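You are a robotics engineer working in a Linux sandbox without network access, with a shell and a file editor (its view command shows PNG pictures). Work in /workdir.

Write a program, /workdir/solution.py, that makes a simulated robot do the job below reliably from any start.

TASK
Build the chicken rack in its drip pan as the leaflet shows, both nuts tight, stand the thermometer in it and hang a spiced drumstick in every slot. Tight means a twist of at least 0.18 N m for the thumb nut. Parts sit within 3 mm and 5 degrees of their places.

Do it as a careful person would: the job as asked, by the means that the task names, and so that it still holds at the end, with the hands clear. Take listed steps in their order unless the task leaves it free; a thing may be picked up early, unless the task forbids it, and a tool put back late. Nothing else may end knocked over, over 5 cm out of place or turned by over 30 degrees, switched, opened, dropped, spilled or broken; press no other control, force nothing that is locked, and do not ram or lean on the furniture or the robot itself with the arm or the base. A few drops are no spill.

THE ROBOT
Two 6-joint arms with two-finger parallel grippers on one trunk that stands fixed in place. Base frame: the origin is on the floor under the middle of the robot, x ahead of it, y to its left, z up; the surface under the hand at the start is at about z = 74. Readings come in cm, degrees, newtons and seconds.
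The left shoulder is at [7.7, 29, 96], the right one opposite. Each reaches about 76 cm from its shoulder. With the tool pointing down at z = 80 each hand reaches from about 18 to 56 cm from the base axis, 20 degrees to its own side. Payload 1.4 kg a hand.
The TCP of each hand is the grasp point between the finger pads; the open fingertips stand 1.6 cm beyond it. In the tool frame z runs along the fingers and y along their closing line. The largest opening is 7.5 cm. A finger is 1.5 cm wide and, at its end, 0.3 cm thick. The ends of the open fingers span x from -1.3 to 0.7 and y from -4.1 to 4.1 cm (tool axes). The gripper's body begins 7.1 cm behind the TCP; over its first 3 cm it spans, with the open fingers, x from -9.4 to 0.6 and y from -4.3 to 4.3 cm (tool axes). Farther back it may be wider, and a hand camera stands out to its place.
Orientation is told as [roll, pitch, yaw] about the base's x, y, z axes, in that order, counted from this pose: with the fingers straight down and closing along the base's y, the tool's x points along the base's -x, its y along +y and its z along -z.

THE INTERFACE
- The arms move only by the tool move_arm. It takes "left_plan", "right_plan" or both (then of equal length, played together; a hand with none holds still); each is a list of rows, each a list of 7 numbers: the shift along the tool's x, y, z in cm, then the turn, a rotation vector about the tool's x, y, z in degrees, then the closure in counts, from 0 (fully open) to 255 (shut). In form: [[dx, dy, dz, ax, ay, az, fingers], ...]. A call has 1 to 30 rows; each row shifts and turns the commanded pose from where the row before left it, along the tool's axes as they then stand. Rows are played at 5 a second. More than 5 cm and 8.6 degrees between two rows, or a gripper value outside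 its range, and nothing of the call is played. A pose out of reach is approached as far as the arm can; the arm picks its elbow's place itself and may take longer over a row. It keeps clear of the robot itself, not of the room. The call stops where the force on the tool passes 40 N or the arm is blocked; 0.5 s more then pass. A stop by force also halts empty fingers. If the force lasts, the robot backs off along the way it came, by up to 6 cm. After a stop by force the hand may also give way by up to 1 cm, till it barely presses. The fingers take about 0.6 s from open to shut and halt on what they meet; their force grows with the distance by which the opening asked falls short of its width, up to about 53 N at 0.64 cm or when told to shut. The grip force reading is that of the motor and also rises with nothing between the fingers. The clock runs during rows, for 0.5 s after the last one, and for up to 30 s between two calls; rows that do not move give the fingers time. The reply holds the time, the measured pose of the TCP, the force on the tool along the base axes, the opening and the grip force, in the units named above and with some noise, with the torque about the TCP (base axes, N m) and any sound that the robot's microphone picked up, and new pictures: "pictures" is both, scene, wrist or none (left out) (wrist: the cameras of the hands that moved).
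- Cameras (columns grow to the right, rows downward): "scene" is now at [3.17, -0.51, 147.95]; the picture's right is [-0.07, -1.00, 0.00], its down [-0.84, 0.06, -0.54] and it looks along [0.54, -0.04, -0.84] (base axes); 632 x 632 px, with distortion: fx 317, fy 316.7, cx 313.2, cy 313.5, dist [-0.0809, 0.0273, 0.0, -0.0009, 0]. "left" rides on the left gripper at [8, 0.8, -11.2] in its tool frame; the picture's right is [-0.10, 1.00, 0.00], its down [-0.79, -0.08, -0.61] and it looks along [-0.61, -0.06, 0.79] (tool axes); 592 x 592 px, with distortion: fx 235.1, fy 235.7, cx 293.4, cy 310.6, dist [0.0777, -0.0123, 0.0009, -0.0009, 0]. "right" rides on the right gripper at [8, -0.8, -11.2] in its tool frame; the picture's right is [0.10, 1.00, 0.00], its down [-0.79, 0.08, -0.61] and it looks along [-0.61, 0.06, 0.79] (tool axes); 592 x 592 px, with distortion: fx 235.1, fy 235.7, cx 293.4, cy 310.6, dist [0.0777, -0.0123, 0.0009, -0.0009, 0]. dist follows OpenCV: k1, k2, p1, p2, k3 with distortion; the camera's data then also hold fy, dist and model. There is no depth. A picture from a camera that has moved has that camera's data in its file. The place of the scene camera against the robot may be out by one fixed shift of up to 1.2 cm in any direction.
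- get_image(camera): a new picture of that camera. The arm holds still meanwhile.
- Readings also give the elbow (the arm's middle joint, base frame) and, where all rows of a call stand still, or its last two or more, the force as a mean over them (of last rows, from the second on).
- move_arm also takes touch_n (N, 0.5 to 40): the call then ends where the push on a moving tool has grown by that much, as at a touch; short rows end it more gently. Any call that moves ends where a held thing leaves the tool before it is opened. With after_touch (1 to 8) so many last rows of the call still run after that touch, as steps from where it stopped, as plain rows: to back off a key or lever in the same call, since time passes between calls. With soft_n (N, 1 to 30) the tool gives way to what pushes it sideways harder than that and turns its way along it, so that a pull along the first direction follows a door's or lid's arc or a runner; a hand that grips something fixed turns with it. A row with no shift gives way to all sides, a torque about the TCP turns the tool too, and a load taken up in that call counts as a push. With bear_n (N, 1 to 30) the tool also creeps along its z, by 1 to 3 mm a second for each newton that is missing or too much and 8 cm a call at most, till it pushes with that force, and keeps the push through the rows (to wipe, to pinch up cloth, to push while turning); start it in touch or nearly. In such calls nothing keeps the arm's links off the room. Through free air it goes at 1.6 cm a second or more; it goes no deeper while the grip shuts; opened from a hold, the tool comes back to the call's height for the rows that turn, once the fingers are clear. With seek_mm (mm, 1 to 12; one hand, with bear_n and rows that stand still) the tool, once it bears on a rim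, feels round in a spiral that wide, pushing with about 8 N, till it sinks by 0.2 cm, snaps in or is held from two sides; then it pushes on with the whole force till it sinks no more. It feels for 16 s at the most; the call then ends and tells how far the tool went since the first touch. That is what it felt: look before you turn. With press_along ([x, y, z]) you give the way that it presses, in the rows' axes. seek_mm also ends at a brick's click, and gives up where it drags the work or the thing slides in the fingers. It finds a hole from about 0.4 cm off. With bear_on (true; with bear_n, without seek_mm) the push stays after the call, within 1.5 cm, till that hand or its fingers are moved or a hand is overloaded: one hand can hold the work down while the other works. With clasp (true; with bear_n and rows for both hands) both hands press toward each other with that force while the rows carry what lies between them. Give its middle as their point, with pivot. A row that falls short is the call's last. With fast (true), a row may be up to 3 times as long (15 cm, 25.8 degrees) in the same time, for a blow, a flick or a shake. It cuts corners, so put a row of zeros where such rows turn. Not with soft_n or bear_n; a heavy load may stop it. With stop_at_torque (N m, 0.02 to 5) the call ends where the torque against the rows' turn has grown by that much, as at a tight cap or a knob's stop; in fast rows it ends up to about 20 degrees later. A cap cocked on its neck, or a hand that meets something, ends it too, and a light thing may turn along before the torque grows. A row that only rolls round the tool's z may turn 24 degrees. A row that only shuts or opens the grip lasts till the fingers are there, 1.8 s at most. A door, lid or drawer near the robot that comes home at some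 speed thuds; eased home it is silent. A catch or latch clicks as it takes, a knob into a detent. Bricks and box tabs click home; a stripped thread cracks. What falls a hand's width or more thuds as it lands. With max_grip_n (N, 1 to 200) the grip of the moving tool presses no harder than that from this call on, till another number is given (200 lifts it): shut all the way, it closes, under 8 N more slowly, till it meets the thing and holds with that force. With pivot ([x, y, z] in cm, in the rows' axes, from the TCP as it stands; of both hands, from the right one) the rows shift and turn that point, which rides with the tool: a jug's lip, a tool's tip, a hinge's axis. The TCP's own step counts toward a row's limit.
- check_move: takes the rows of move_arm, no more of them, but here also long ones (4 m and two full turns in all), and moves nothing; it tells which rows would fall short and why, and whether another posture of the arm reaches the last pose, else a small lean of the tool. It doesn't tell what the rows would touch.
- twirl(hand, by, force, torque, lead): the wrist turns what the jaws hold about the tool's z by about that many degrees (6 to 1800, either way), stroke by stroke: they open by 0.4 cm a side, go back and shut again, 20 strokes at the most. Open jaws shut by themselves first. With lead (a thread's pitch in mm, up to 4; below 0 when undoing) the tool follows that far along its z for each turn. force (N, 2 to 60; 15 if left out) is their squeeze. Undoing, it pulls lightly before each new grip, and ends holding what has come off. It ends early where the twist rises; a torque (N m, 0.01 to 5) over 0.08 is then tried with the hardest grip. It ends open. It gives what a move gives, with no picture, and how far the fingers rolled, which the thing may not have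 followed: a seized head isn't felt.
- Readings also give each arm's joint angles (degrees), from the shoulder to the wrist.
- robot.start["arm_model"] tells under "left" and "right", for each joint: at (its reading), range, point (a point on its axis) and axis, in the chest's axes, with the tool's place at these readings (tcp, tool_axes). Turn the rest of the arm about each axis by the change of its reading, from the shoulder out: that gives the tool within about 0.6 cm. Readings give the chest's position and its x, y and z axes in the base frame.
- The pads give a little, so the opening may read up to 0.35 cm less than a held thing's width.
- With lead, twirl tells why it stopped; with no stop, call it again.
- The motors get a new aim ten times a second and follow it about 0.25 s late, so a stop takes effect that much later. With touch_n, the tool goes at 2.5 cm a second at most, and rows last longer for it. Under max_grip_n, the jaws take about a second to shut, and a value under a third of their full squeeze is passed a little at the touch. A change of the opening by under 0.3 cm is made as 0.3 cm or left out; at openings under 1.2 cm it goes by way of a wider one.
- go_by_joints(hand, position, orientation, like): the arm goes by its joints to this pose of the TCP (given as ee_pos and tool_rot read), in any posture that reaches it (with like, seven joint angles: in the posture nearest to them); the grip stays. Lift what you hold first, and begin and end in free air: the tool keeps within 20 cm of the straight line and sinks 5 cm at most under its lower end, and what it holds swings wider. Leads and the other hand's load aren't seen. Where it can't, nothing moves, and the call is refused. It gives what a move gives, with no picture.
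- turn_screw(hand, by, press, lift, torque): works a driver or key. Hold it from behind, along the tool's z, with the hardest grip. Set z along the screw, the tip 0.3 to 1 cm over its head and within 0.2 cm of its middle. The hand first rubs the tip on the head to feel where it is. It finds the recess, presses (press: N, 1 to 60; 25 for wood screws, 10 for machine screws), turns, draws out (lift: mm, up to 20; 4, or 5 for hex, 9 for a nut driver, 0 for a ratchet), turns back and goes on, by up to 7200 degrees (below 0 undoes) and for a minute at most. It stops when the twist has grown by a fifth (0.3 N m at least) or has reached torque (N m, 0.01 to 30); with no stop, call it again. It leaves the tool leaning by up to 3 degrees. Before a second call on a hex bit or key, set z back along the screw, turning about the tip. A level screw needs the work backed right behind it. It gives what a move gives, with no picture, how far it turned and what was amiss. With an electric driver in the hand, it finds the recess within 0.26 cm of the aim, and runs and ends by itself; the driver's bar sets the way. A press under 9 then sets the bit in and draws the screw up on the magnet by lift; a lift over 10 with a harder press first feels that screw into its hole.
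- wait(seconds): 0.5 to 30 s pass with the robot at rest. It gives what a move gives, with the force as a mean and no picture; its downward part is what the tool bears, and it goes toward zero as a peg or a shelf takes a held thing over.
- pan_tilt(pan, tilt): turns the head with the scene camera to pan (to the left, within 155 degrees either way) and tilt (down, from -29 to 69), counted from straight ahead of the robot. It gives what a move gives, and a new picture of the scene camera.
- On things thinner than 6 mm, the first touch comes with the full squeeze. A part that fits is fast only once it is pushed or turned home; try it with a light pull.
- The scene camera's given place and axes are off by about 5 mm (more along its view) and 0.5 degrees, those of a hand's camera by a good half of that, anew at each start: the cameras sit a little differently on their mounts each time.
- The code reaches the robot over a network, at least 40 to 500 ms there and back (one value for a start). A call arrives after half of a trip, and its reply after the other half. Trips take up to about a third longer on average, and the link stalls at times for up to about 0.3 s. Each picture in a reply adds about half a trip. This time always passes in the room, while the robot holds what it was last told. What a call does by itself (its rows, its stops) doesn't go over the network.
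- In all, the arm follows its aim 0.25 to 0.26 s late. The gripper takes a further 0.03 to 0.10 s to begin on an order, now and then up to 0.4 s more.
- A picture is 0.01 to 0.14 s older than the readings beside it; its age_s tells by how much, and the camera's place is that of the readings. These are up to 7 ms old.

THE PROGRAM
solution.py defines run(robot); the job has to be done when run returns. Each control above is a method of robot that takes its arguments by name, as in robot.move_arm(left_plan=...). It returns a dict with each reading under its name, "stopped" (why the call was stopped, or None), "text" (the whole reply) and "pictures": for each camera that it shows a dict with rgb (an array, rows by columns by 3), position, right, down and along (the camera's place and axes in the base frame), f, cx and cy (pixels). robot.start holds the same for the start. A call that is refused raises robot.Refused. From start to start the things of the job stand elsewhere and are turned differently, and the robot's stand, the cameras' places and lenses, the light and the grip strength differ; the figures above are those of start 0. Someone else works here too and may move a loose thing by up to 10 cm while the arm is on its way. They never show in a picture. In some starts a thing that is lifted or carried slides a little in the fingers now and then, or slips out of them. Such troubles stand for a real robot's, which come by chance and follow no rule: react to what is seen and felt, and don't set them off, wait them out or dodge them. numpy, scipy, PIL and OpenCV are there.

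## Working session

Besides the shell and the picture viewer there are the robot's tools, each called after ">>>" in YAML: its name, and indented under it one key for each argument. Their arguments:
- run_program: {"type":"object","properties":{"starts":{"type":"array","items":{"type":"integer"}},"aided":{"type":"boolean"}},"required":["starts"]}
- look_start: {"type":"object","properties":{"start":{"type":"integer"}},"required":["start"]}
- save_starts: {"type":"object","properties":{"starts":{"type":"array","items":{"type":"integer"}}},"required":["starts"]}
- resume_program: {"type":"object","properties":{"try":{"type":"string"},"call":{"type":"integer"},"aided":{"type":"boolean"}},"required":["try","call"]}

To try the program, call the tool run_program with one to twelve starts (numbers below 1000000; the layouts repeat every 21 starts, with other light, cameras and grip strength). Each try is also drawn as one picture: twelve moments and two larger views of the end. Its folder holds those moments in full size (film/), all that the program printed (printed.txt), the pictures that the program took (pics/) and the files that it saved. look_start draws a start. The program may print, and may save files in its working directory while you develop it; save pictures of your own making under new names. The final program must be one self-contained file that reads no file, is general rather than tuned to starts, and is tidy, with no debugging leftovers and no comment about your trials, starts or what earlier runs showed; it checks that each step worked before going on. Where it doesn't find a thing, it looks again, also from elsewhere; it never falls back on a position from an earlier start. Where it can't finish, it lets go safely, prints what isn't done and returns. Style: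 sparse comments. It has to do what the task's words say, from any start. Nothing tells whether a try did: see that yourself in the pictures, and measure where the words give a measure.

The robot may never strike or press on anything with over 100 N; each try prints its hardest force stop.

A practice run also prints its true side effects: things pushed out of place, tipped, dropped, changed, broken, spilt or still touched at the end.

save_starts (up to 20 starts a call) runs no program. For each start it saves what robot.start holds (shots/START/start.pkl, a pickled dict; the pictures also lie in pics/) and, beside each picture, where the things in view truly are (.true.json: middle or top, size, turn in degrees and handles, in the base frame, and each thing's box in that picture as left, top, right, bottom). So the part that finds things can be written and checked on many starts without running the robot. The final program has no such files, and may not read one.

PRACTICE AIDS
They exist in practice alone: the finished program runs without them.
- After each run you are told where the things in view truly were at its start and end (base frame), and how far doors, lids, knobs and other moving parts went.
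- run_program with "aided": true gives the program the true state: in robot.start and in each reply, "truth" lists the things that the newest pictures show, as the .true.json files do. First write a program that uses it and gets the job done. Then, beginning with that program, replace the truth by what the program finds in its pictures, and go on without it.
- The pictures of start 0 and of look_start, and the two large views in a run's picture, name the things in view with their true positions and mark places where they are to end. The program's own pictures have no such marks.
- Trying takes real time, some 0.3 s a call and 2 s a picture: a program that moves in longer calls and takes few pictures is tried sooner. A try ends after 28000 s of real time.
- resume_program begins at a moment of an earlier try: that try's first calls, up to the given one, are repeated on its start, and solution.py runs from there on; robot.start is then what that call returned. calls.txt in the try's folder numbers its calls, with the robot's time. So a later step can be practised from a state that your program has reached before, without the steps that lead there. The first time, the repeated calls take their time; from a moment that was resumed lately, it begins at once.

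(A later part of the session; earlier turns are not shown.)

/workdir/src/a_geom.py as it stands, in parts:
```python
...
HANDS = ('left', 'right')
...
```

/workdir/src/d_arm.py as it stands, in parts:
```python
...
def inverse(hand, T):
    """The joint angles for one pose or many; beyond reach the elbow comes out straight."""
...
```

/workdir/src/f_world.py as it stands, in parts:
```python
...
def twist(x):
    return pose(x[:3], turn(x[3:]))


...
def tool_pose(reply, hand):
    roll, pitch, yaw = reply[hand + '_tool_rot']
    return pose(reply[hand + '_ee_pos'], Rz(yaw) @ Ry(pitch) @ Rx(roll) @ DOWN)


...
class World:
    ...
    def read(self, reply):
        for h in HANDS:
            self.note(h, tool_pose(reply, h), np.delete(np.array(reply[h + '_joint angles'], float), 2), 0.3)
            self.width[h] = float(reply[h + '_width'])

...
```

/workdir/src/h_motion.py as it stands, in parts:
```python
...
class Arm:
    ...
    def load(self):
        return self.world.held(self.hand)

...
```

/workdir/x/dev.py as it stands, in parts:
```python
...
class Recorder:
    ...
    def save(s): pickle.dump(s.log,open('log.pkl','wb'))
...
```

```bash
cd /workdir && cat v/lib.py | head -60; grep -n "def tool_pose" -A8 src/f_world.py; grep -n "def read" -A22 src/f_world.py
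```

```text
import glob,pickle,json,sys,time,os
for f in sorted(glob.glob('/workdir/src/[a-z]_*.py')): exec(compile(open(f).read(),f,'exec'))
np.set_printoptions(precision=2,suppress=True,linewidth=190)
KIND={'drip pan':'pan','rack upright':'upright','cross brace':'brace','slotted rail':'rail','oven thermometer':'thermometer','spiced drumstick':'drumstick','thumb nut':'nut'}
MID={'pan':1,'upright':8.2,'brace':0,'rail':1,'thermometer':0,'drumstick':0,'nut':.9}
def true_pose(t):
    k=KIND[t['name']]
    R=Rz(t['yaw'])@Rx(t['tilt']) if k in('drumstick','thermometer') else Rz(t['yaw']+90)
    return k,pose(np.array(t['centre'])-R[:,2]*MID[k],R)
def overlay(w,view,size=600,box=None,skip=()):
    ms=w.matches(view,skip); im=np.clip(view.rgb[...,::-1],0,255).astype(np.uint8)
    c,h=(view.size/2,view.size[0]/2) if box is None else (np.array(box[:2]),box[2])
    k=size/(2*h); M=np.array([[k,0,size/2-k*c[0]],[0,k,size/2-k*c[1]]]); im=cv2.warpAffine(im,M,(size,size),flags=cv2.INTER_CUBIC)
    for m in ms:
        m.linearise(view,np.zeros(6)); m.measure(view,np.full(len(m.points),2.))
        for p,g in zip(m.uv,m.good): cv2.circle(im,tuple(((M[:,:2]@p+M[:,2])*8).round().astype(int).tolist()),6,(0,255,0) if g else (255,0,255),-1,cv2.LINE_AA,3)
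    return im if view.camera=='scene' else im[::-1,::-1].copy()
def sheet(ims,cols,out='/workdir/v/a.png'):
    H=max(i.shape[0] for i in ims);W=max(i.shape[1] for i in ims)
    ims=[cv2.copyMakeBorder(i,0,H-i.shape[0],0,W-i.shape[1],0) for i in ims]
    while len(ims)%cols: ims.append(ims[0]*0)
    cv2.imwrite(out,np.vstack([np.hstack(ims[i:i+cols]) for i in range(0,len(ims),cols)]))
def load_pic(f):
    j=json.load(open(f[:-4]+'.json')); j['rgb']=cv2.imread(f)[...,::-1]; return j
def load_log(d,want=lambda n:True):
    L=pickle.load(open('/workdir/runs/%s/log.pkl'%d,'rb'))
    F=sorted(glob.glob('/workdir/runs/%s/pics/*.png'%d),key=lambda f:int(os.path.basename(f).split('_')[0]))
    N=[(p['rgb'],c) for n,kw,r in L[1:] for c,p in (r.get('pictures') or {}).items()]
    F=F[-len(N):] if len(F)-3>=len(N) else F[3:]
    M={k:f for k,f in zip(N,F)}; assert all(k[1] in f for k,f in M.items())
    for n,kw,r in L:
        if r.get('pictures'): r={**r,'pictures':{c:{**p,'rgb':p['rgb'] and want(p['rgb']) and cv2.imread(M[p['rgb'],c])[...,::-1],'n':p['rgb']} for c,p in r['pictures'].items()}}
        yield n,kw,r
def layout(s):
    d=pickle.load(open(f'/workdir/shots/{s}/start.pkl','rb')); w=World(d)
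    for t,T in zip(w.things,pickle.load(open(f'/workdir/v/w{s//10}.pkl','rb'))[s]):
        if T is not None: w.put(t,T,lying(.1,.3))
    class R: start=d
    return w,{h:Arm(R,w,h) for h in HANDS}
def surveyed(s):
    d=pickle.load(open(sorted(glob.glob(f'/workdir/runs/02[67]_start{s}/ck*.pkl'))[0],'rb'))
    class R: start=pickle.load(open('/workdir/shots/0/start.pkl','rb'))
    j=Job(R) if 'Job' in globals() else Carrier(R); w=j.world; vars(w).update(d['w'])
    for t,v in zip(w.things,d['things']): vars(t).update(v)
    b=w.one('block'); 
    if s==4: w.put(b,pose((45,-46,74)),lying(.1,.1))
    if s==0:
        for t,p in zip(w.all('nut'),((32,-38,74),(43,-47,74))): w.put(t,pose(p),lying(.1,.1))
    if s==2: w.put(w.one('table'),pose((52.5,-2.5,74)),lying(.1,.1))
    if j.pan.local[0,0]<0: w.respin(j.pan,pose(R=Rz(180)))
    return j,w
37:def tool_pose(reply, hand):
38-    roll, pitch, yaw = reply[hand + '_tool_rot']
39-    return pose(reply[hand + '_ee_pos'], Rz(yaw) @ Ry(pitch) @ Rx(roll) @ DOWN)
40-
41-
42-def lying(shift, spin):
43-    return np.array([shift, shift, 0.02, 0.05, 0.05, spin])
44-
45-
131:    def read(self, reply):
132-        for h in HANDS:
133-            self.note(h, tool_pose(reply, h), np.delete(np.array(reply[h + '_joint angles'], float), 2), 0.3)
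134-            self.width[h] = float(reply[h + '_width'])
135-
136-    def note(self, hand, T, q, weight):
137-        """Takes in the tool's pose as read, with joint angles that count by the given weight."""
138-        F, trust = forward(hand, q), np.array([4, 4, 4, 1, 1, 1])
139-        J = jacobian(hand, q, F[:3, 3]) * trust[:, None]
140-        q = q + np.linalg.solve(J.T @ J + weight * np.eye(6), J.T @ (gap(F, T) * trust))
141-        if hand in self.q:
142-            moved = np.maximum(abs(q - self.q[hand]) - 0.06, 0)
143-            self.shake(hand, moved / 3 + moved.max() / 15)
144-            self.side[hand] = np.clip(self.side[hand] + (q - self.q[hand]) / (SLACK + 0.05), -1, 1)
145-        self.q[hand], self.told[hand] = q, T
146-
147-    def shake(self, hand, amount):
148-        keep, i = np.exp(-amount * np.ones(6)), self.slots[hand, 'play']
149-        self.x[i] *= keep
150-        self.P[i] *= keep[:, None]
151-        self.P[:, i] *= keep
152-        self.P[i, i] += np.diag((1 - keep ** 2) * PLAY_SD ** 2)
153-
```

```bash
cd /workdir && cat > v/t22.py <<'E'
# joint-level aim vs reading: t22.py RUN hand a b
exec(open('/workdir/v/lib.py').read())
L=pickle.load(open('/workdir/runs/%s/log.pkl'%sys.argv[1],'rb')); h=sys.argv[2]
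aim=tool_pose(L[0][2],h)
for i,(n,kw,r) in enumerate(L):
    p=kw.get(h+'_plan'); path=[]
    if n=='go_by_joints' and kw['hand']==h: aim=tool_pose({h+'_ee_pos':kw['position'],h+'_tool_rot':kw['orientation']},h)
    if p:
        for row in p: aim=aim@twist(np.array(row[:6])); path.append(inverse(h,aim))
        if r['stopped']: aim=tool_pose(r,h)
    if p and int(sys.argv[3])<=i<=int(sys.argv[4]):
        q=inverse(h,tool_pose(r,h))
        if len(sys.argv)>5:
            for a in path: print('        ',a)
        print(i,'%.1f'%r['time'],len(p),p[-1][6],'q',q,'aim-q',inverse(h,aim)-q,r[h+'_ee_pos'],r[h+'_force'])
E
v/py v/t22.py 029_start1 right 395 404 1; v/py v/t22.py 029_start14 right 436 443
```

```text
         [ 20.25  42.86  62.81  26.46  74.88 -16.28]
         [ 20.87  43.32  63.21  25.95  75.53 -15.6 ]
         [ 20.99  44.05  63.22  25.18  75.65 -15.49]
         [ 21.13  44.97  62.26  24.27  75.78 -15.36]
         [ 21.27  45.98  61.15  23.34  75.91 -15.22]
         [ 21.4   46.96  60.97  22.49  76.04 -15.09]
         [ 21.51  47.79  60.77  21.83  76.14 -14.98]
         [ 21.58  48.33  60.62  21.41  76.2  -14.92]
         [ 21.6   48.52  60.57  21.27  76.23 -14.89]
         [ 21.6   48.52  60.57  21.27  76.23 -14.89]
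395 919.8 10 112 q [ 21.08  47.15  61.77  22.3   75.7  -15.53] aim-q [ 0.52  1.37 -1.2  -1.03  0.52  0.64] [62.41, -5.07, 92.8] [-2.2, -1.6, -0.5]
         [ 20.99  44.95  62.99  23.8   74.22 -17.09]
         [ 19.86  49.06  59.63  24.95  72.11 -19.19]
         [ 19.19  50.18  57.43  27.06  68.93 -22.49]
         [ 18.41  51.92  54.    30.3   65.15 -26.67]
         [ 17.64  54.33  49.23  34.68  61.3  -31.34]
         [ 16.97  57.34  43.26  39.9   57.86 -35.98]
         [ 16.48  60.68  36.6   45.34  55.21 -39.95]
         [ 16.17  63.72  30.51  49.91  53.57 -42.64]
         [ 16.07  65.1   27.73  51.86  53.01 -43.6 ]
396 922.7 9 112 q [ 16.33  63.72  29.37  50.19  54.26 -42.62] aim-q [-0.26  1.39 -1.64  1.67 -1.25 -0.97] [62.87, -5.72, 92.27] [-2.8, -0.2, -0.9]
         [ 16.24  63.67  28.32  50.19  52.74 -43.44]
         [ 16.24  63.67  28.32  49.8   52.38 -43.44]
         [ 16.24  63.67  28.32  49.61  52.19 -43.44]
         [ 16.24  63.67  28.32  49.61  52.19 -43.44]
398 925.4 4 112 q [ 16.36  64.47  26.14  50.83  53.05 -43.24] aim-q [-0.12 -0.8   2.17 -1.23 -0.86 -0.19] [63.26, -5.27, 93.51] [2.0, 1.4, 0.0]
         [ 16.37  64.2   27.45  50.89  52.93 -43.24]
         [ 16.37  64.2   28.28  50.89  52.93 -43.24]
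         [ 16.37  64.2   28.69  50.9   52.92 -43.24]
         [ 16.37  64.2   28.69  50.9   52.92 -43.24]
399 927.6 4 112 q [ 16.38  64.52  29.14  50.08  52.94 -43.21] aim-q [-0.01 -0.33 -0.45  0.82 -0.01 -0.04] [62.74, -5.37, 91.74] [1.2, 0.3, 0.4]
         [ 16.38  64.25  28.92  50.13  52.81 -41.76]
         [ 16.38  64.25  28.92  50.13  52.81 -41.76]
         [ 16.38  64.25  27.45  51.37  52.81 -43.74]
         [ 16.38  64.25  26.76  51.85  52.81 -44.17]
         [ 16.38  64.25  26.41  52.1   52.81 -44.38]
         [ 16.38  64.25  26.41  52.1   52.81 -44.38]
400 929.8 6 112 q [ 16.41  63.82  26.41  51.69  53.08 -43.6 ] aim-q [-0.03  0.43 -0.01  0.41 -0.26 -0.78] [62.95, -5.33, 93.85] [-2.1, -0.8, -0.8]
         [ 16.42  63.55  27.86  50.45  52.96 -43.6 ]
         [ 16.41  63.55  28.97  49.89  52.95 -43.6 ]
         [ 16.41  63.55  29.52  49.61  52.95 -43.6 ]
         [ 16.41  63.55  29.52  49.61  52.95 -43.6 ]
401 931.7 4 112 q [ 16.39  64.38  29.65  48.89  52.78 -43.55] aim-q [ 0.02 -0.83 -0.13  0.72  0.17 -0.04] [63.01, -5.25, 91.81] [2.5, 0.8, 2.7]
         [ 16.4   64.11  29.42  48.95  54.68 -43.55]
         [ 16.4   64.11  29.42  48.95  54.68 -43.55]
         [ 16.4   64.12  27.86  50.48  52.66 -43.55]
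         [ 16.4   64.13  27.02  51.52  52.25 -43.55]
         [ 16.4   64.13  26.6   52.04  52.05 -43.55]
         [ 16.4   64.13  26.6   52.04  52.05 -43.55]
402 934.0 6 112 q [ 16.4   63.23  29.94  49.65  53.01 -43.56] aim-q [-0.    0.9  -3.34  2.39 -0.97  0.  ] [62.79, -5.37, 92.66] [-2.6, -0.4, -0.4]
         [ 16.4   64.13  26.6   52.04  52.05 -43.55]
403 936.7 1 255 q [ 16.47  64.13  25.39  52.21  52.36 -43.49] aim-q [-0.07  0.01  1.21 -0.17 -0.32 -0.07] [62.86, -5.09, 94.14] [0.6, -0.3, 1.9]
         [ 16.4   64.13  26.6   52.04  52.05 -43.55]
404 938.2 1 212 q [ 16.38  63.43  27.43  50.22  51.06 -43.48] aim-q [ 0.01  0.7  -0.83  1.82  0.98 -0.07] [62.9, -4.82, 94.12] [2.3, 1.5, 3.2]
436 829.5 14 112 q [ 24.05  53.6   44.84  50.61  64.13 -35.91] aim-q [-0.02  0.65  0.44 -0.05 -0.99 -0.98] [56.4, -2.1, 92.02] [-2.9, -0.7, -1.3]
438 831.7 6 112 q [ 25.01  53.73  43.85  51.96  65.55 -36.39] aim-q [ 0.73 -0.56  1.15 -0.4   1.    0.16] [56.01, -1.69, 92.17] [-2.2, -1.5, -1.0]
439 833.5 6 112 q [ 24.84  53.86  43.63  51.78  64.87 -36.4 ] aim-q [ 0.39 -0.8   2.71 -2.24  0.98 -0.08] [56.11, -1.62, 92.25] [-0.1, 0.4, -0.1]
440 835.4 6 112 q [ 24.72  55.27  41.98  52.46  64.32 -36.45] aim-q [ 0.31 -3.03  2.59 -1.73 -0.75 -0.04] [56.26, -1.51, 91.79] [-1.3, 0.4, -1.4]
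441 837.2 6 112 q [ 24.63  55.33  41.22  54.02  64.3  -37.68] aim-q [ 0.26 -1.08  1.5  -0.82  0.09 -0.29] [56.07, -1.77, 91.95] [-2.5, -1.6, -0.4]
442 839.0 6 112 q [ 24.64  55.59  38.43  54.06  64.4  -37.26] aim-q [ 0.12 -1.23  2.97 -2.53 -0.06 -0.53] [56.83, -1.41, 93.33] [-2.7, -0.8, -0.7]
443 841.5 1 255 q [ 24.59  55.4   38.74  53.65  63.74 -37.53] aim-q [ 0.18 -1.04  2.67 -2.12  0.6  -0.26] [56.84, -1.28, 93.45] [-1.5, -0.1, -0.1]
```

```bash
cd /workdir && cat > v/t23.py <<'E'
# where do the joints wander from the aim?
exec(open('/workdir/v/lib.py').read())
rows=[]
for d in sorted(glob.glob('/workdir/runs/%s/log.pkl'%sys.argv[1])):
  L=pickle.load(open(d,'rb'))
  for h in HANDS:
    aim=tool_pose(L[0][2],h); q0=None
    for i,(n,kw,r) in enumerate(L):
        p=kw.get(h+'_plan')
        if n=='go_by_joints' and kw['hand']==h: aim=tool_pose({h+'_ee_pos':kw['position'],h+'_tool_rot':kw['orientation']},h)
        if p:
            for row in p: aim=aim@twist(np.array(row[:6]))
            if r['stopped']: aim=tool_pose(r,h)
            q=inverse(h,tool_pose(r,h)); still=not np.abs(np.array(p)[:,:6]).any()
            rows.append((int(d.split('start')[1].split('/')[0]),i,h=='right',still,*q,*(inverse(h,aim)-q),*(q-q0 if q0 is not None else 0*q),r['time'])); q0=q
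R=np.array(rows); np.save('/tmp/R.npy',R)
e=abs(R[:,10:16]).max(1)
for a in range(20,150,10):
    m=(R[:,6]>=a)&(R[:,6]<a+10); s=m&(R[:,3]==1)
    if m.any(): print(a,m.sum(),'frac>2.2: %.2f'%(e[m]>2.2).mean(),'sd',R[m,10:16].std(0),'still',s.sum(),np.sqrt((R[s,16:22]**2).mean(0)) if s.any() else '')
for st in np.unique(R[:,0]):
    m=(R[:,0]==st)&(R[:,6]<50); s=m&(R[:,3]==1); print(st,m.sum(),'%.2f'%(e[m]>2.2).mean(),R[m,4:10].mean(0),np.sqrt((R[s,16:22]**2).mean(0)) if s.any() else '')
E
v/py v/t23.py '029*'
```

```text
20 161 frac>2.2: 0.48 sd [0.37 2.38 2.33 2.83 0.71 0.75] still 8 [0.05 0.56 2.1  1.4  0.55 0.04]
30 545 frac>2.2: 0.26 sd [0.24 1.22 1.64 1.43 0.71 0.64] still 79 [0.05 0.29 0.68 0.6  0.33 0.29]
40 361 frac>2.2: 0.22 sd [0.35 1.38 1.37 1.26 0.81 0.71] still 55 [0.05 0.22 0.43 0.52 0.16 0.33]
50 754 frac>2.2: 0.19 sd [0.36 1.47 0.97 1.26 0.77 0.7 ] still 83 [0.07 0.17 0.39 0.37 0.18 0.19]
60 719 frac>2.2: 0.17 sd [0.32 1.38 0.99 1.29 0.89 0.7 ] still 101 [0.16 0.12 0.26 0.32 0.39 0.29]
70 757 frac>2.2: 0.10 sd [0.36 1.32 0.99 0.87 0.78 0.81] still 87 [0.08 0.22 0.29 0.42 0.24 0.5 ]
80 748 frac>2.2: 0.06 sd [0.38 1.25 0.95 0.81 0.77 0.81] still 72 [0.07 0.18 0.25 0.26 0.17 0.24]
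90 916 frac>2.2: 0.04 sd [0.42 1.12 0.95 0.82 0.74 0.76] still 78 [0.13 0.19 0.29 0.27 0.19 0.41]
100 779 frac>2.2: 0.04 sd [0.42 1.08 0.9  0.85 0.69 0.78] still 104 [0.12 0.26 0.31 0.3  0.22 0.49]
110 577 frac>2.2: 0.06 sd [0.41 1.12 0.92 0.99 0.77 0.7 ] still 75 [0.09 0.13 0.12 0.21 0.14 0.39]
120 665 frac>2.2: 0.06 sd [0.43 1.06 0.89 0.99 0.73 0.62] still 103 [0.09 0.11 0.15 0.28 0.15 0.2 ]
130 174 frac>2.2: 0.03 sd [0.36 0.95 0.62 0.95 0.77 0.55] still 34 [0.09 0.12 0.13 0.31 0.15 0.18]
140 56 frac>2.2: 0.14 sd [0.44 0.93 0.86 1.15 0.81 0.83] still 10 [0.11 0.09 0.06 0.27 0.19 0.2 ]
0.0 219 0.09 [ 15.29  61.28  37.28  46.07  60.64 -21.  ] [0.04 0.23 0.61 0.5  0.29 0.21]
1.0 33 0.27 [29.61 54.81 42.33 53.27 90.67 21.8 ] [0.1  0.68 2.88 1.87 0.87 0.24]
2.0 147 0.46 [ 28.98  56.8   34.94  71.32  80.62 -26.13] [0.05 0.33 0.88 0.45 0.12 0.25]
4.0 60 0.22 [ 26.19  56.99  42.63  70.83 101.92  50.26] [0.03 0.09 0.04 0.05 0.02 0.07]
5.0 0 nan [nan nan nan nan nan nan] 
7.0 117 0.25 [27.01 55.83 43.19 55.95 90.45  7.31] [0.04 0.23 0.5  0.58 0.21 0.43]
8.0 63 0.14 [ 35.6   56.58  35.8   61.83 119.98  45.99] [0.08 0.21 0.31 0.3  0.1  0.02]
10.0 193 0.39 [15.29 69.35 32.71 39.69 60.23 -9.61] [0.08 0.28 0.55 0.76 0.18 0.21]
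11.0 16 0.50 [ 22.09  52.99  35.4   62.28  72.16 -10.84] [0.21 0.7  1.75 0.98 0.26 0.05]
12.0 136 0.35 [ 24.89  58.15  38.33  69.88  76.14 -14.76] [0.04 0.25 0.49 0.7  0.16 0.4 ]
14.0 52 0.31 [ 32.34  54.1   42.63  48.86  78.11 -10.76] [0.04 0.32 0.65 0.65 0.29 0.4 ]
19.0 33 0.21 [ 38.51  58.24  32.73  70.79 111.87  41.23] [0.04 0.25 0.73 0.81 0.81 0.32]/workdir/v/t23.py:22: RuntimeWarning: Mean of empty slice.
  m=(R[:,0]==st)&(R[:,6]<50); s=m&(R[:,3]==1); print(st,m.sum(),'%.2f'%(e[m]>2.2).mean(),R[m,4:10].mean(0),np.sqrt((R[s,16:22]**2).mean(0)) if s.any() else '')
numpy/_core/_methods.py:144: RuntimeWarning: invalid value encountered in scalar divide
  ret = ret.dtype.type(ret / rcount)
numpy/_core/_methods.py:136: RuntimeWarning: invalid value encountered in divide
  ret = um.true_divide(
```

```bash
cd /workdir; grep -h "TURN" runs/029_start*/dbg.txt | awk 'NR%1==0' | cut -c1-60 | paste - - - ; for s in 10; do echo "=== $s"; awk '/STEP the far nut/{f=1} /STEP the therm/{f=0} f' runs/029_start$s/dbg.txt | grep -v settle | cut -c1-170 | sed -n '20,200p' | awk 'NR<12 || NR%4==0 || NR>75'; done
```

```text
 320 TURN right 512 284 0.00011459665254114654	 476 TURN right 60 12 48.00000000010321	 256 TURN right 516 288 0.00011459665254114654
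 391 TURN right 68 12 48.00000000010321	 254 TURN right 512 284 0.00011459665254114654	 344 TURN right 512 284 0.00011459665254114654
 406 TURN left 332 292 64.0000000000559	 260 TURN right 516 288 0.00011459665254114654	 491 TURN right 68 12 48.00000000010321
 235 TURN right 528 300 0.00011459665254114654	 364 TURN right 452 328 40.00000000013661	 256 TURN right 524 296 0.00011459665254114654
 401 TURN right 428 344 40.00000000013661	 322 TURN right 528 296 0.00011459665254114654	 461 TURN left 388 264 40.00000000013661
 251 TURN right 528 300 0.00011459665254114654	 394 TURN right 456 320 24.000000000257383	 522 TURN right 436 324 40.00000000013661
 540 TURN right 444 320 32.0000000001834	 250 TURN right 532 300 0.00011459665254114654	 513 TURN right 436 316 32.0000000001834
 257 TURN right 524 296 0.00011459665254114654	 397 TURN right 440 336 40.00000000013661	 232 TURN right 524 296 0.00011459665254114654
 364 TURN right 432 332 40.00000000013661		
=== 10
 397   down [ 0.07  0.01  0.01 -0.06  0.67 -1.32] [-3.1 -1.3  1.2] [0.09 0.04 1.  ]
 398   stir [ 0.   -0.08 -0.58 -0.3   0.57 -0.38] [-2.5 -0.7  0.1]
 400 see rl inn 0.07 0.03 up7 ra8 nu7 th7 d75999 | pa 0.89 moved 0.00/0.0 | nu 0.79 moved 0.03/0.1
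 400   seen [-0.05 -0.08 -0.61 -0.37  0.74 -0.29]
 401   home [ 0.   -0.07 -0.58 -0.33  0.65 -0.36] [-2.5  0.1  1.6]
 406 see rl inn 0.06 0.04 up6 ra8 nu8 th7 bl9 d999 | pa 0.94 moved 0.01/0.0 | nu 0.97 moved 0.08/0.3
 406   left [ 0.   -0.03  0.05] [ 0.01 -0.02  0.05]
 406 TURN left 332 292 64.0000000000559
 411 see l inn 0.07 up8 ra6 d749 | pa 1.00 moved 0.02/0.0 | nu 0.76 moved 0.02/0.1
 414 see l inn 0.11 up8 nu9 th8 bl9 d85 | pa 0.92 moved 0.01/0.0
 417 jaws (0, 30) 2.8 27.6
 418   stroke 40 at 292 sum 40 h 0.66 [-0.03  0.08 -0.29  0.23  0.76] [-4.6  0.7  1.1] [-0.02, -0.11, 0.05] 2.8 0.00
 426   stroke 40 at 292 sum 121 h 0.63 [ 0.02 -0.07 -0.17  0.07  0.41] [-4.8  0.6  0.4] [0.06, -0.05, 0.07] 2.73 0.00
 435 jaws (0, 30) 2.75 25.9
 443 jaws (0, 30) 2.8 27.7
 451 see l inn 0.11 up9 nu9 th8 bl9 d95 | pa 0.88 moved 0.01/0.0
 459   stroke 40 at 292 sum 403 h 0.56 [-0.07 -0.02 -0.1  -0.17  0.21] [-3.6  0.1  0.7] [-0.09, 0.02, 0.03] 2.77 0.00
 472   stroke 41 at 291 sum 478 h 0.54 [-0.3  -0.46 -0.05 -0.27 -0.  ] [-4.1 -0.5 -0.3] [-0.03, 0.01, 0.09] 2.8 0.00
 482 jaws (0, 30) 2.73 27.1
 490 jaws (0, 30) 2.75 26.7
 498   stroke 42 at 290 sum 688 h 0.48 [-0.53 -0.68 -0.31 -1.13 -0.29] [-1.4 -1.   6.7] [0.06, -0.03, 0.01] 2.77 0.00
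 508   stroke 43 at 290 sum 772 h 0.46 [-0.61 -0.54 -0.24 -1.46  0.33] [-0.7 -0.8  7.8] [0.09, 0.12, 0.06] 2.8 0.00
 518 jaws (0, 30) 2.73 27.6
 526 jaws (0, 30) 2.73 26.2
 534 see l inn 0.12 up2 nu3 th8 bl9 d96 | pa 0.76 moved 0.02/0.1
 540   stroke 41 at 291 sum 1061 h 0.42 [-0.46 -0.47 -0.04 -0.74  0.23] [-1.7 -0.6  2.6] [0.1, 0.04, 0.06] 2.8 0.00
 548   stroke 42 at 291 sum 1144 h 0.40 [-0.44 -0.46 -0.13 -0.8   0.32] [-2.   0.1  2.8] [0.1, 0.0, 0.06] 2.77 0.00
 560 jaws (0, 30) 2.7 26.5
 561   stroke 41 at 291 sum 1225 h 0.37 [-0.39 -0.43 -0.03 -0.53  0.36] [-2.3 -0.4  1.9] [0.12, -0.01, 0.05] 2.7 0.00
 564 jaws (0, 30) 2.75 26.6
 565   stroke 41 at 291 sum 1266 h 0.36 [-0.41 -0.44 -0.03 -0.84  0.43] [-2.2 -0.8  2.6] [0.06, 0.06, 0.03] 2.75 0.00
 568 jaws (0, 30) 2.77 27.2
 569   stroke 41 at 291 sum 1308 h 0.35 [-0.37 -0.4  -0.09 -0.61  0.59] [-2.  -0.7  2.1] [0.04, -0.01, 0.02] 2.77 0.00
 572 see l inn 0.10 up2 nu4 th8 bl9 d95 | pa 0.83 moved 0.01/0.1
 575 jaws (0, 30) 2.8 26.9
 576   stroke 41 at 291 sum 1349 h 0.33 [-0.39 -0.52  0.08 -0.81  0.  ] [-1.6 -1.1  1.4] [0.02, 0.04, 0.06] 2.8 0.00
 579 jaws (0, 30) 2.8 27.7
 580   stroke 41 at 291 sum 1390 h 0.32 [-0.37 -0.39 -0.07 -0.57  0.39] [-0.9 -1.   2.4] [0.17, 0.05, 0.05] 2.8 0.00
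 583 jaws (0, 30) 2.8 26.7
 584   stroke 41 at 291 sum 1431 h 0.31 [-0.39 -0.41 -0.11 -0.46  0.37] [-1.7 -0.6  1.8] [0.07, -0.01, 0.07] 2.8 0.00
 587 jaws (0, 30) 2.77 27.3
 588   stroke 41 at 291 sum 1471 h 0.30 [-0.39 -0.42 -0.12 -0.45  0.4 ] [-3.6 -0.5  1.4] [0.05, 0.0, 0.03] 2.77 0.00
 591 see l inn 0.13 up2 nu3 th8 bl9 d95 | pa 0.79 moved 0.01/0.1
 594 jaws (0, 30) 2.75 27.1
 595   stroke 40 at 291 sum 1512 h 0.29 [-0.45 -0.36 -0.29 -0.48  0.78] [-2.6 -1.2  1.6] [0.03, 0.1, 0.08] 2.75 0.00
 603 jaws (0, 30) 2.7 26.5
 604   stroke 41 at 291 sum 1552 h 0.28 [-0.38 -0.51 -0.15 -0.5   0.58] [-2.1 -1.8  2.6] [0.06, 0.01, 0.06] 2.7 0.00
 607 jaws (0, 30) 2.75 26.7
 608   stroke 41 at 291 sum 1593 h 0.27 [-0.4  -0.4  -0.17 -0.5   0.57] [-2.2 -0.8  0.9] [-0.02, 0.02, 0.02] 2.73 0.00
 611 jaws (0, 30) 2.75 26.3
 612   stroke 41 at 291 sum 1634 h 0.26 [-0.38 -0.37 -0.17 -0.44  0.47] [-1.8 -0.8  1.4] [0.04, 0.05, 0.09] 2.75 0.00
 615 see l inn 0.13 up1 nu3 th7 bl9 d96 | pa 0.86 moved 0.58/2.1
 617 jaws (0, 30) 2.8 26.4
 618   stroke 40 at 291 sum 1675 h 0.24 [-0.21 -0.38 -0.07 -0.61  0.06] [-2.7 -0.8  0.9] [-0.11, 0.01, 0.06] 2.8 0.00
 621 jaws (0, 30) 2.8 27.2
 622   stroke 41 at 292 sum 1715 h 0.23 [-0.23 -0.24 -0.18 -0.19  0.26] [-2.4  0.4  1.8] [0.05, -0.02, 0.04] 2.8 0.00
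 625 jaws (0, 30) 2.8 27.2
 626   stroke 26 at 307 sum 1741 h 0.23 [-0.2  -0.16 -0.1  -0.43  0.04] [-3.1  0.3 -0.1] [0.03, 0.03, 0.06] 2.8 0.00
 627   stroke 15 at 292 sum 1756 h 0.22 [-0.26 -0.27 -0.12 -0.34  0.08] [-3.3  0.4  1.2] [0.07, 0.03, 0.08] 2.8 0.00
 635 jaws (0, 30) 2.8 28.2
 636   stroke 23 at 307 sum 1779 h 0.22 [-0.53 -0.29 -0.32 -0.23  1.08] [-5.1  2.1  1.3] [-0.01, -0.17, 0.03] 2.8 0.00
 637   stroke 15 at 291 sum 1794 h 0.21 [-0.55 -0.25 -0.32 -0.3   0.8 ] [-2.3 -0.1  0.3] [0.04, 0.01, 0.05] 2.8 0.00
 640 see l inn 0.17 up1 nu2 th6 bl9 d34 | pa 0.59 moved 0.93/3.1
 644 jaws (0, 30) 2.8 27.5
 645   stroke 23 at 309 sum 1817 h 0.20 [-0.29 -0.51  0.11 -1.04  0.26] [-2.9  0.2  0.9] [-0.09, -0.03, 0.06] 2.8 0.00
 646   stroke 18 at 291 sum 1835 h 0.20 [-0.44 -0.56  0.07 -1.12  0.5 ] [-2.1 -0.6  3. ] [0.07, 0.08, 0.02] 2.8 0.00
 649 jaws (0, 30) 2.8 26.5
 650   stroke 23 at 310 sum 1857 h 0.19 [-0.33 -0.37 -0.18 -0.73  0.21] [-3.8 -0.9  0.6] [-0.02, 0.02, 0.04] 2.8 0.00
 651   stroke 19 at 291 sum 1876 h 0.19 [-0.41 -0.47 -0.22 -0.72  0.5 ] [-2.1 -0.2  2.5] [0.09, -0.01, 0.04] 2.8 0.00
 654 jaws (0, 200) 2.77 59.0
 655   stroke 22 at 310 sum 1899 h 0.18 [-0.3  -0.36 -0.18 -0.69  0.29] [-2.1  0.2  0.3] [-0.04, 0.05, 0.07] 2.77 0.00
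 656   stroke 18 at 291 sum 1917 h 0.18 [-0.43 -0.4  -0.24 -0.65  0.49] [-2.3 -1.1  2.4] [0.1, 0.05, 0.06] 2.77 -0.02
 659 jaws (0, 200) 2.75 58.9
 660   stroke 23 at 310 sum 1940 h 0.17 [-0.27 -0.42 -0.14 -0.39  0.31] [-2.6  0.3  0.3] [0.03, -0.02, 0.05] 2.75 -0.01
 661   stroke 18 at 291 sum 1958 h 0.16 [-0.4  -0.43 -0.16 -0.58  0.32] [-2.9 -0.6  1.5] [0.07, 0.08, 0.02] 2.75 -0.04
 664 see l inn 0.18 up5 nu9 th7 bl9 d34 | pa 0.86 moved 0.77/3.3
 667 jaws (0, 200) 2.7 58.3
 668   stroke 22 at 310 sum 1980 h 0.11 [-0.12 -0.24 -0.04 -0.62  0.04] [-2.2 -0.5  1.2] [-0.03, -0.02, 0.04] 2.7 -0.02
 669   stroke 18 at 292 sum 1998 h 0.11 [-0.22 -0.3  -0.05 -0.45 -0.01] [-3.2 -1.1  0.1] [-0.05, 0.08, 0.03] 2.7 -0.02
 672 jaws (0, 200) 2.7 58.9
 673   stroke 22 at 310 sum 2021 h 0.10 [-0.16 -0.18 -0.02 -0.45 -0.41] [-1.8  0.   1.1] [0.0, 0.02, 0.04] 2.7 -0.02
 674   stroke 18 at 292 sum 2039 h 0.10 [-0.22 -0.2   0.02 -0.63 -0.26] [-3.  -0.8 -0.3] [-0.02, 0.03, 0.07] 2.7 0.02
 677 jaws (0, 200) 2.73 58.8
 678   stroke 22 at 310 sum 2061 h 0.09 [-0.11 -0.19 -0.   -0.38 -0.34] [-2.8 -0.3  0.9] [0.03, 0.04, 0.08] 2.73 0.02
 679   stroke 18 at 292 sum 2079 h 0.09 [-0.21 -0.22 -0.01 -0.6  -0.26] [-2.9 -0.2  1. ] [0.02, 0.06, 0.01] 2.73 -0.04
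 682 jaws (0, 200) 2.75 58.6
 683   stroke 22 at 310 sum 2101 h 0.08 [-0.16 -0.16 -0.03 -0.35 -0.22] [-2.6  0.4  0.4] [0.05, 0.05, 0.06] 2.75 0.00
 684   stroke 18 at 292 sum 2120 h 0.08 [-0.18 -0.18 -0.03 -0.53 -0.16] [-3.1  0.5  1.7] [0.08, 0.02, 0.04] 2.75 -0.04
 687 see l inn 0.14 up1 nu3 th6 bl9 d32 | pa 0.66 moved 0.25/0.3
 693 jaws (0, 200) 2.7 59.4
 694   stroke 22 at 306 sum 2142 h 0.07 [-0.36 -0.09 -0.2  -0.34  0.86] [-3.9  1.1  1.5] [0.11, 0.11, 0.05] 2.7 -0.01
 695   stroke 14 at 292 sum 2156 h 0.07 [-0.36 -0.   -0.17 -0.31  0.79] [-4.  -0.1  1.3] [0.15, 0.16, 0.03] 2.7 -0.02
 698 jaws (0, 200) 2.73 58.8
 699   stroke 22 at 310 sum 2178 h 0.06 [-0.14 -0.23  0.   -0.44 -0.12] [-2.7  0.6  0.9] [0.08, 0.05, 0.09] 2.73 0.03
 700   stroke 18 at 292 sum 2197 h 0.05 [-0.22 -0.26  0.02 -0.38  0.05] [-4.1  0.   1.1] [0.11, 0.03, 0.15] 2.73 0.08
 703 jaws (0, 200) 2.77 59.2
 704   stroke 21 at 312 sum 2217 h 0.05 [-0.12 -0.12 -0.07 -0.26  0.27] [-2.5 -1.3  0.9] [0.09, 0.09, 0.47] 2.77 0.41
 705 TIGHT 2217 0.41 54
 707 see l inn 0.15 up2 ra4 th8 bl7 d221 | pa 0.92 moved 0.42/1.8 | nu 0.71 moved 0.05/0.8
```

```bash
cd /workdir && ls runs/029_start10/film; grep -n "STEP the far nut\|STEP the therm" runs/029_start10/dbg.txt; awk '$1>=455 && $1<=512' runs/029_start10/dbg.txt | cut -c1-190; echo; awk '$1>=505 && $1<=596' runs/029_start2/dbg.txt | cut -c1-220 | head -24
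```

```text
00_0s.png
01_51s.png
02_105s.png
03_212s.png
04_330s.png
05_513s.png
06_706s.png
07_871s.png
08_1079s.png
09_1479s.png
10_1821s.png
11_2141s.png
201: 355 STEP the far nut 656.5 421.0
384: 707 STEP the thermometer 746.6 1364.3
 455   stroke 40 at 292 sum 362 h 0.57 [-0.04 -0.03 -0.1   0.05  0.21] [-3.3  0.2  0. ] [-0.12, -0.11, 0.08] 2.8 0.00
 458 jaws (0, 30) 2.77 26.7
 459   stroke 40 at 292 sum 403 h 0.56 [-0.07 -0.02 -0.1  -0.17  0.21] [-3.6  0.1  0.7] [-0.09, 0.02, 0.03] 2.77 0.00
 466 settle [-0.72  0.18 -0.44] [-0.79  0.01 -0.4 ] [-0.74 -0.07 -0.33] [-0.72 -0.05 -0.37] [-0.69 -0.04 -0.34] [-0.68 -0.03 -0.34]
 467 jaws (0, 30) 2.77 28.5
 468   stroke 35 at 292 sum 438 h 0.55 [-0.42 -0.02 -0.54 -0.06  1.35] [-5.2  1.5  1.2] [0.08, -0.1, 0.02] 2.8 0.00
 471 jaws (0, 30) 2.8 27.6
 472   stroke 41 at 291 sum 478 h 0.54 [-0.3  -0.46 -0.05 -0.27 -0.  ] [-4.1 -0.5 -0.3] [-0.03, 0.01, 0.09] 2.8 0.00
 475 see l inn 0.12 up1 nu2 th7 bl9 d96 | pa 0.74 moved 0.82/0.0
 477 settle [-0.56  0.59 -0.12] [ 0.12 -0.07  0.66] [-0.03  0.03 -0.01]
 478 jaws (0, 30) 2.8 29.2
 479   stroke 41 at 290 sum 520 h 0.53 [-0.61 -0.57 -0.32 -1.7   0.36] [-1.7  0.5  7. ] [0.08, 0.04, 0.06] 2.8 0.00
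 482 jaws (0, 30) 2.73 27.1
 483   stroke 42 at 290 sum 562 h 0.52 [-0.63 -0.52 -0.39 -1.71  0.69] [-1.6 -1.4  7.1] [0.09, 0.07, 0.04] 2.73 0.00
 486 jaws (0, 30) 2.7 26.1
 487   stroke 42 at 290 sum 604 h 0.51 [-0.58 -0.61 -0.3  -1.41  0.18] [-1.8  0.1  7.1] [0.19, 0.03, 0.07] 2.7 0.00
 490 jaws (0, 30) 2.75 26.7
 491   stroke 42 at 290 sum 646 h 0.49 [-0.53 -0.58 -0.35 -1.52  0.11] [-2.3  0.1  6.8] [0.05, -0.12, 0.06] 2.73 0.00
 494 see l inn 0.15 up1 nu2 th8 bl9 d96 | pa 0.79 moved 0.12/0.5
 496 settle [-0.09 -0.03 -0.23] [ 0.17 -0.11  0.02] [ 0.14 -0.09 -0.06]
 497 jaws (0, 30) 2.77 25.6
 498   stroke 42 at 290 sum 688 h 0.48 [-0.53 -0.68 -0.31 -1.13 -0.29] [-1.4 -1.   6.7] [0.06, -0.03, 0.01] 2.77 0.00
 501 jaws (0, 30) 2.8 26.2
 502   stroke 42 at 290 sum 730 h 0.47 [-0.62 -0.55 -0.33 -1.2   0.09] [ 0.5 -1.   7. ] [0.05, 0.04, 0.07] 2.8 0.00
 506 settle [-0.17 -0.12 -0.07] [ 0.16 -0.02  0.23] [-0.01  0.03 -0.  ]
 507 jaws (0, 30) 2.8 27.0
 508   stroke 43 at 290 sum 772 h 0.46 [-0.61 -0.54 -0.24 -1.46  0.33] [-0.7 -0.8  7.8] [0.09, 0.12, 0.06] 2.8 0.00
 511 jaws (0, 30) 2.77 27.6
 512   stroke 42 at 290 sum 815 h 0.45 [-0.59 -0.54 -0.34 -1.55  0.18] [-1.  -0.2  6.7] [0.02, 0.04, 0.07] 2.77 0.00

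 505   stroke 13 at 321 sum 1610 h 0.17 [ 0.3   0.26 -0.16 -0.2  -1.26] [-3.1 -0.7  1.8] [-0.33, 0.3, 0.01] 2.71 0.00
 508 see r inn 0.34 up1 up3 br2 ra3 nu0 d000 | pa 0.59 moved 2.31/0.7
 513 settle [-0.39  0.13  1.52] [-1.62 -0.52 -0.23] [-0.98 -0.43 -0.3 ] [-1.   -0.49 -0.32] [-1.02 -0.46 -0.31] [-0.75 -0.38 -0.06]
 514 jaws (0, 30) 2.77 28.4
 515   stroke 21 at 427 sum 1631 h 0.17 [-0.87 -0.31  0.05 -1.05  0.89] [ 1.4 -0.2 -1.1] [-0.03, 0.0, 0.08] 2.75 0.00
 516   stroke 22 at 404 sum 1654 h 0.16 [-0.8  -0.51 -0.34 -0.86  1.66] [ 1.9 -0.8  1.7] [0.05, 0.1, 0.05] 2.74 0.00
 517   stroke 22 at 382 sum 1676 h 0.15 [-0.75 -0.64 -0.47 -1.03  1.87] [-1.6 -2.   1.6] [0.16, 0.12, 0.07] 2.73 0.00
 518   stroke 22 at 360 sum 1698 h 0.15 [-0.51 -0.7  -0.17 -1.02  1.17] [-2.2 -3.1  2.1] [0.2, 0.0, 0.08] 2.73 0.00
 519   stroke 23 at 337 sum 1721 h 0.14 [ 0.14 -1.04 -0.22 -2.42 -1.4 ] [ 1.1 -0.8 14.9] [0.11, 0.06, 0.05] 2.73 0.00
 520   stroke 15 at 322 sum 1736 h 0.14 [-0.   -1.41 -0.65 -3.02 -4.27] [-4.2 -2.3 16.6] [-0.08, -0.08, 0.14] 2.69 0.00
 522 TEXT stopped in row 13 (right hand): the arm was blocked (hand on something outside); the commanded pose is now the measured one ['stops so far: 1', 'stopped in row 13 (right hand): the arm was blocked (hand on some
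 522 TROUBLE stopped in row 13 (right hand): the arm was blocked (hand on something outside); the commanded pose is now the measured one ['fit_nut2244', 'tighten2296', 'swing2267', 'follow1457', 'play1418']
 522 TROUBLE that is beyond the reach of the right arm ['recover2004', 'withdraw1991', 'glide1476']
 522 TROUBLE that is beyond the reach of the right arm ['recover2004', 'withdraw1991', 'glide1476']
 522 STEP the far nut 993.4 752.7
 522 TURN right 436 324 40.00000000013661
 523 TEXT False ['stops so far: 1']
 524 TEXT False ['stops so far: 1']
 525 TEXT False ['stops so far: 1']
 526 TEXT False ['stops so far: 1']
 527 see r inn 0.10 up0 br0 ra1 d4 | pa 0.06 moved 0.06/0.0 | nu 0.91 moved 1.68/0.8
 528 see r inn 0.04 up0 br0 ra1 d4 | pa 0.11 moved 0.01/0.0 | nu 1.02 moved 0.24/0.8
 528 TROUBLE the pan is not where it was ['fit_nut2244', 'tighten2292', 'confirm1678']
 529 TEXT False ['stops so far: 1']
```

```bash
cd /workdir && awk '$1>=394 && $1<=508' runs/029_start2/dbg.txt | grep -v jaws | cut -c1-170 ; python v/mont.py v/a.png 2 1.0 none runs/029_start10/film/08_1079s.png runs/029_start2/film/07*.png 2>&1 | tail -2; ls runs/029_start2/film; sed -n 1,20p v/mont.py
```

```text
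 394 see rl inn 0.04 0.04 ra8 up8 up8 br8 nu6 th8 bl9 d99889998 | pa 0.79 moved 0.02/0.0 | nu 1.00 moved 0.17/1.3
 394   left [ 0.07  0.   -0.01] [ 0.1   0.   -0.01]
 394 TURN right 456 320 24.000000000257383
 399 see r inn 0.04 up8 br5 ra8 d9887 | pa 0.80 moved 0.01/0.0 | nu 1.00 moved 0.03/0.3
 402 see r inn 0.49 up8 up9 br9 ra8 nu9 d | pa 0.85 moved 0.09/0.1
 407 settle [-0.57 -0.04 -0.78] [0.29 0.36 0.81] [-0.47 -0.23 -0.56] [-0.24 -0.12 -0.15] [ 0.06  0.02 -0.41] [ 0.02 -0.    0.61]
 409   stroke 135 at 321 sum 135 h 0.57 [ 0.05  0.22  0.72 -0.15 -0.97] [-1.9 -2.3  0.7] [-0.16, 0.05, 0.05] 2.76 0.00
 415 settle [0.41 0.45 0.26] [-0.32 -0.17 -0.73] [0.53 0.22 0.6 ] [-0.32 -0.12 -0.35] [-0.03  0.02  0.14]
 417   stroke 134 at 320 sum 270 h 0.53 [-0.11  0.21  0.11  0.28  0.04] [-0.8 -2.   0.4] [0.06, 0.01, 0.05] 2.71 0.00
 424 settle [0.72 0.8  0.25] [-0.21 -0.23 -0.25] [-0.45 -0.14 -0.53] [0.09 0.13 0.59] [-0.04  0.07  0.65] [-0.31 -0.09 -0.45]
 426   stroke 136 at 320 sum 406 h 0.49 [-0.2   0.25 -0.54 -0.15  0.46] [-2.9 -1.5  0.1] [-0.02, 0.03, 0.1] 2.78 0.00
 433 settle [ 0.3   0.56 -0.01] [-0.4  -0.14 -0.09] [-0.04  0.03 -0.49] [-0.01  0.05 -0.46] [-0.06  0.03 -0.29] [-0.37 -0.16  0.32]
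 435   stroke 135 at 320 sum 541 h 0.46 [-0.23  0.28  0.33  0.14 -0.24] [-2.8 -1.5  0.5] [-0.07, 0.09, 0.08] 2.81 0.00
 438 see r inn 0.66 up8 up9 br9 ra8 nu9 d9 | pa 0.81 moved 0.01/0.1
 441   stroke 136 at 320 sum 676 h 0.43 [-0.12  0.33 -0.49 -0.15  0.23] [-1.6 -1.7  0.9] [0.03, -0.01, 0.03] 2.76 0.00
 448 settle [ 0.41  0.77 -0.05] [-0.15  0.31 -0.33] [-0.36 -0.22 -0.28] [0.09 0.   1.02] [-0.11 -0.09 -0.25] [-0.32 -0.16 -0.7 ]
 450   stroke 135 at 320 sum 812 h 0.40 [-0.13  0.32 -0.43  0.43  0.67] [-2.5 -2.7 -0.7] [0.26, 0.03, 0.08] 2.71 0.00
 457 settle [1.01 1.06 0.62] [-0.27  0.4  -0.38] [-0.38 -0.24 -0.73] [-0.17 -0.12 -0.35] [0.25 0.08 0.22] [0.29 0.12 0.37]
 459   stroke 131 at 321 sum 943 h 0.36 [-0.01  0.17  0.43 -0.75 -0.75] [-2.3 -1.   2.5] [-0.17, 0.12, 0.06] 2.79 0.00
 466 settle [ 0.11  0.47 -0.39] [-0.23  0.12 -0.24] [ 0.3  -0.02  0.13] [ 0.39  0.05 -0.04] [ 0.16 -0.08 -0.41] [-0.08 -0.16  0.86]
 468   stroke 135 at 320 sum 1078 h 0.32 [-0.2   0.31  0.17 -0.01 -0.26] [-2.5 -1.3  1.5] [-0.07, 0.07, 0.03] 2.81 0.00
 471 see r inn 0.39 up3 up1 br4 ra2 nu4 d00 | pa 0.79 moved 0.69/0.3
 476 settle [0.02 0.42 0.15] [-0.77 -0.18 -0.29] [-0.4  -0.1  -0.54] [ 0.05 -0.19  0.2 ] [0.23 0.05 0.5 ] [0.13 0.08 0.54]
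 478   stroke 129 at 322 sum 1207 h 0.29 [ 0.69  0.07  1.45  0.1  -3.14] [-9.9 -6.5  7.1] [-0.03, -0.01, 0.02] 2.69 0.00
 484 settle [2.2 1.9 2.8] [ 0.14  0.56 -0.07] [-0.39 -0.45  0.36] [ 0.2   0.08 -0.09] [ 0.08  0.05 -0.11]
 486   stroke 133 at 321 sum 1341 h 0.25 [ 1.04  0.42  1.45  0.8  -3.96] [-4.2 -3.7  5.7] [0.0, 0.01, 0.01] 2.79 0.00
 493 settle [1.3  1.27 1.34] [ 0.   0.4 -0.3] [-0.33 -0.45 -0.26] [-0.57 -0.31 -0.42] [0.64 0.3  1.07] [-0.05 -0.02 -0.38]
 495   stroke 134 at 321 sum 1474 h 0.21 [ 1.27  0.68  1.78  1.38 -4.63] [-9.3 -4.9  5.8] [-0.01, -0.05, -0.09] 2.81 0.00
 502 settle [2.19 1.67 2.26] [ 0.16  0.39 -0.29] [-0.13 -0.2  -0.28] [-0.38 -0.17 -0.38] [0.36 0.19 1.42] [ 0.02  0.03 -0.17]
 504   stroke 123 at 334 sum 1597 h 0.18 [-0.13  0.07 -0.59 -0.04  0.59] [-1.8 -2.3  2. ] [0.25, 0.1, 0.07] 2.71 0.00
 505   stroke 13 at 321 sum 1610 h 0.17 [ 0.3   0.26 -0.16 -0.2  -1.26] [-3.1 -0.7  1.8] [-0.33, 0.3, 0.01] 2.71 0.00
 508 see r inn 0.34 up1 up3 br2 ra3 nu0 d000 | pa 0.59 moved 2.31/0.7
    ^^^^^^^^^^^
ValueError: invalid literal for int() with base 10: 'none'
00_0s.png
01_53s.png
02_111s.png
03_190s.png
04_304s.png
05_467s.png
06_683s.png
07_843s.png
08_1016s.png
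09_1293s.png
10_1598s.png
11_1885s.png
import sys,cv2,numpy as np
# usage: mont.py out cols scale crop(x0,y0,x1,y1 or -) files...   (hand pictures are turned upright)
out,cols,sc,crop=sys.argv[1],int(sys.argv[2]),float(sys.argv[3]),sys.argv[4]
ims=[]
for f in sys.argv[5:]:
    im=cv2.imread(f)
    if 'left' in f or 'right' in f: im=im[::-1,::-1]
    if crop!='-':
        x0,y0,x1,y1=map(int,crop.split(',')); im=im[y0:y1,x0:x1]
    im=cv2.resize(im,None,fx=sc,fy=sc,interpolation=cv2.INTER_CUBIC if sc>1 else cv2.INTER_AREA)
    cv2.putText(im,f.split('/')[-1][:-4],(3,14),0,.5,(0,0,255),1)
    ims.append(im)
H=max(i.shape[0] for i in ims);W=max(i.shape[1] for i in ims)
ims=[cv2.copyMakeBorder(i,0,H-i.shape[0],0,W-i.shape[1],0) for i in ims]
while len(ims)%cols: ims.append(ims[0]*0)
cv2.imwrite(out,np.vstack([np.hstack(ims[i:i+cols]) for i in range(0,len(ims),cols)]))
```

```bash
cd /workdir && python v/mont.py v/a.png 2 1.0 - runs/029_start10/film/08_1079s.png runs/029_start2/film/08*.png; python -c "
import cv2;print(cv2.imread('/workdir/v/a.png').shape)"
```

```text
(400, 1280, 3)
```

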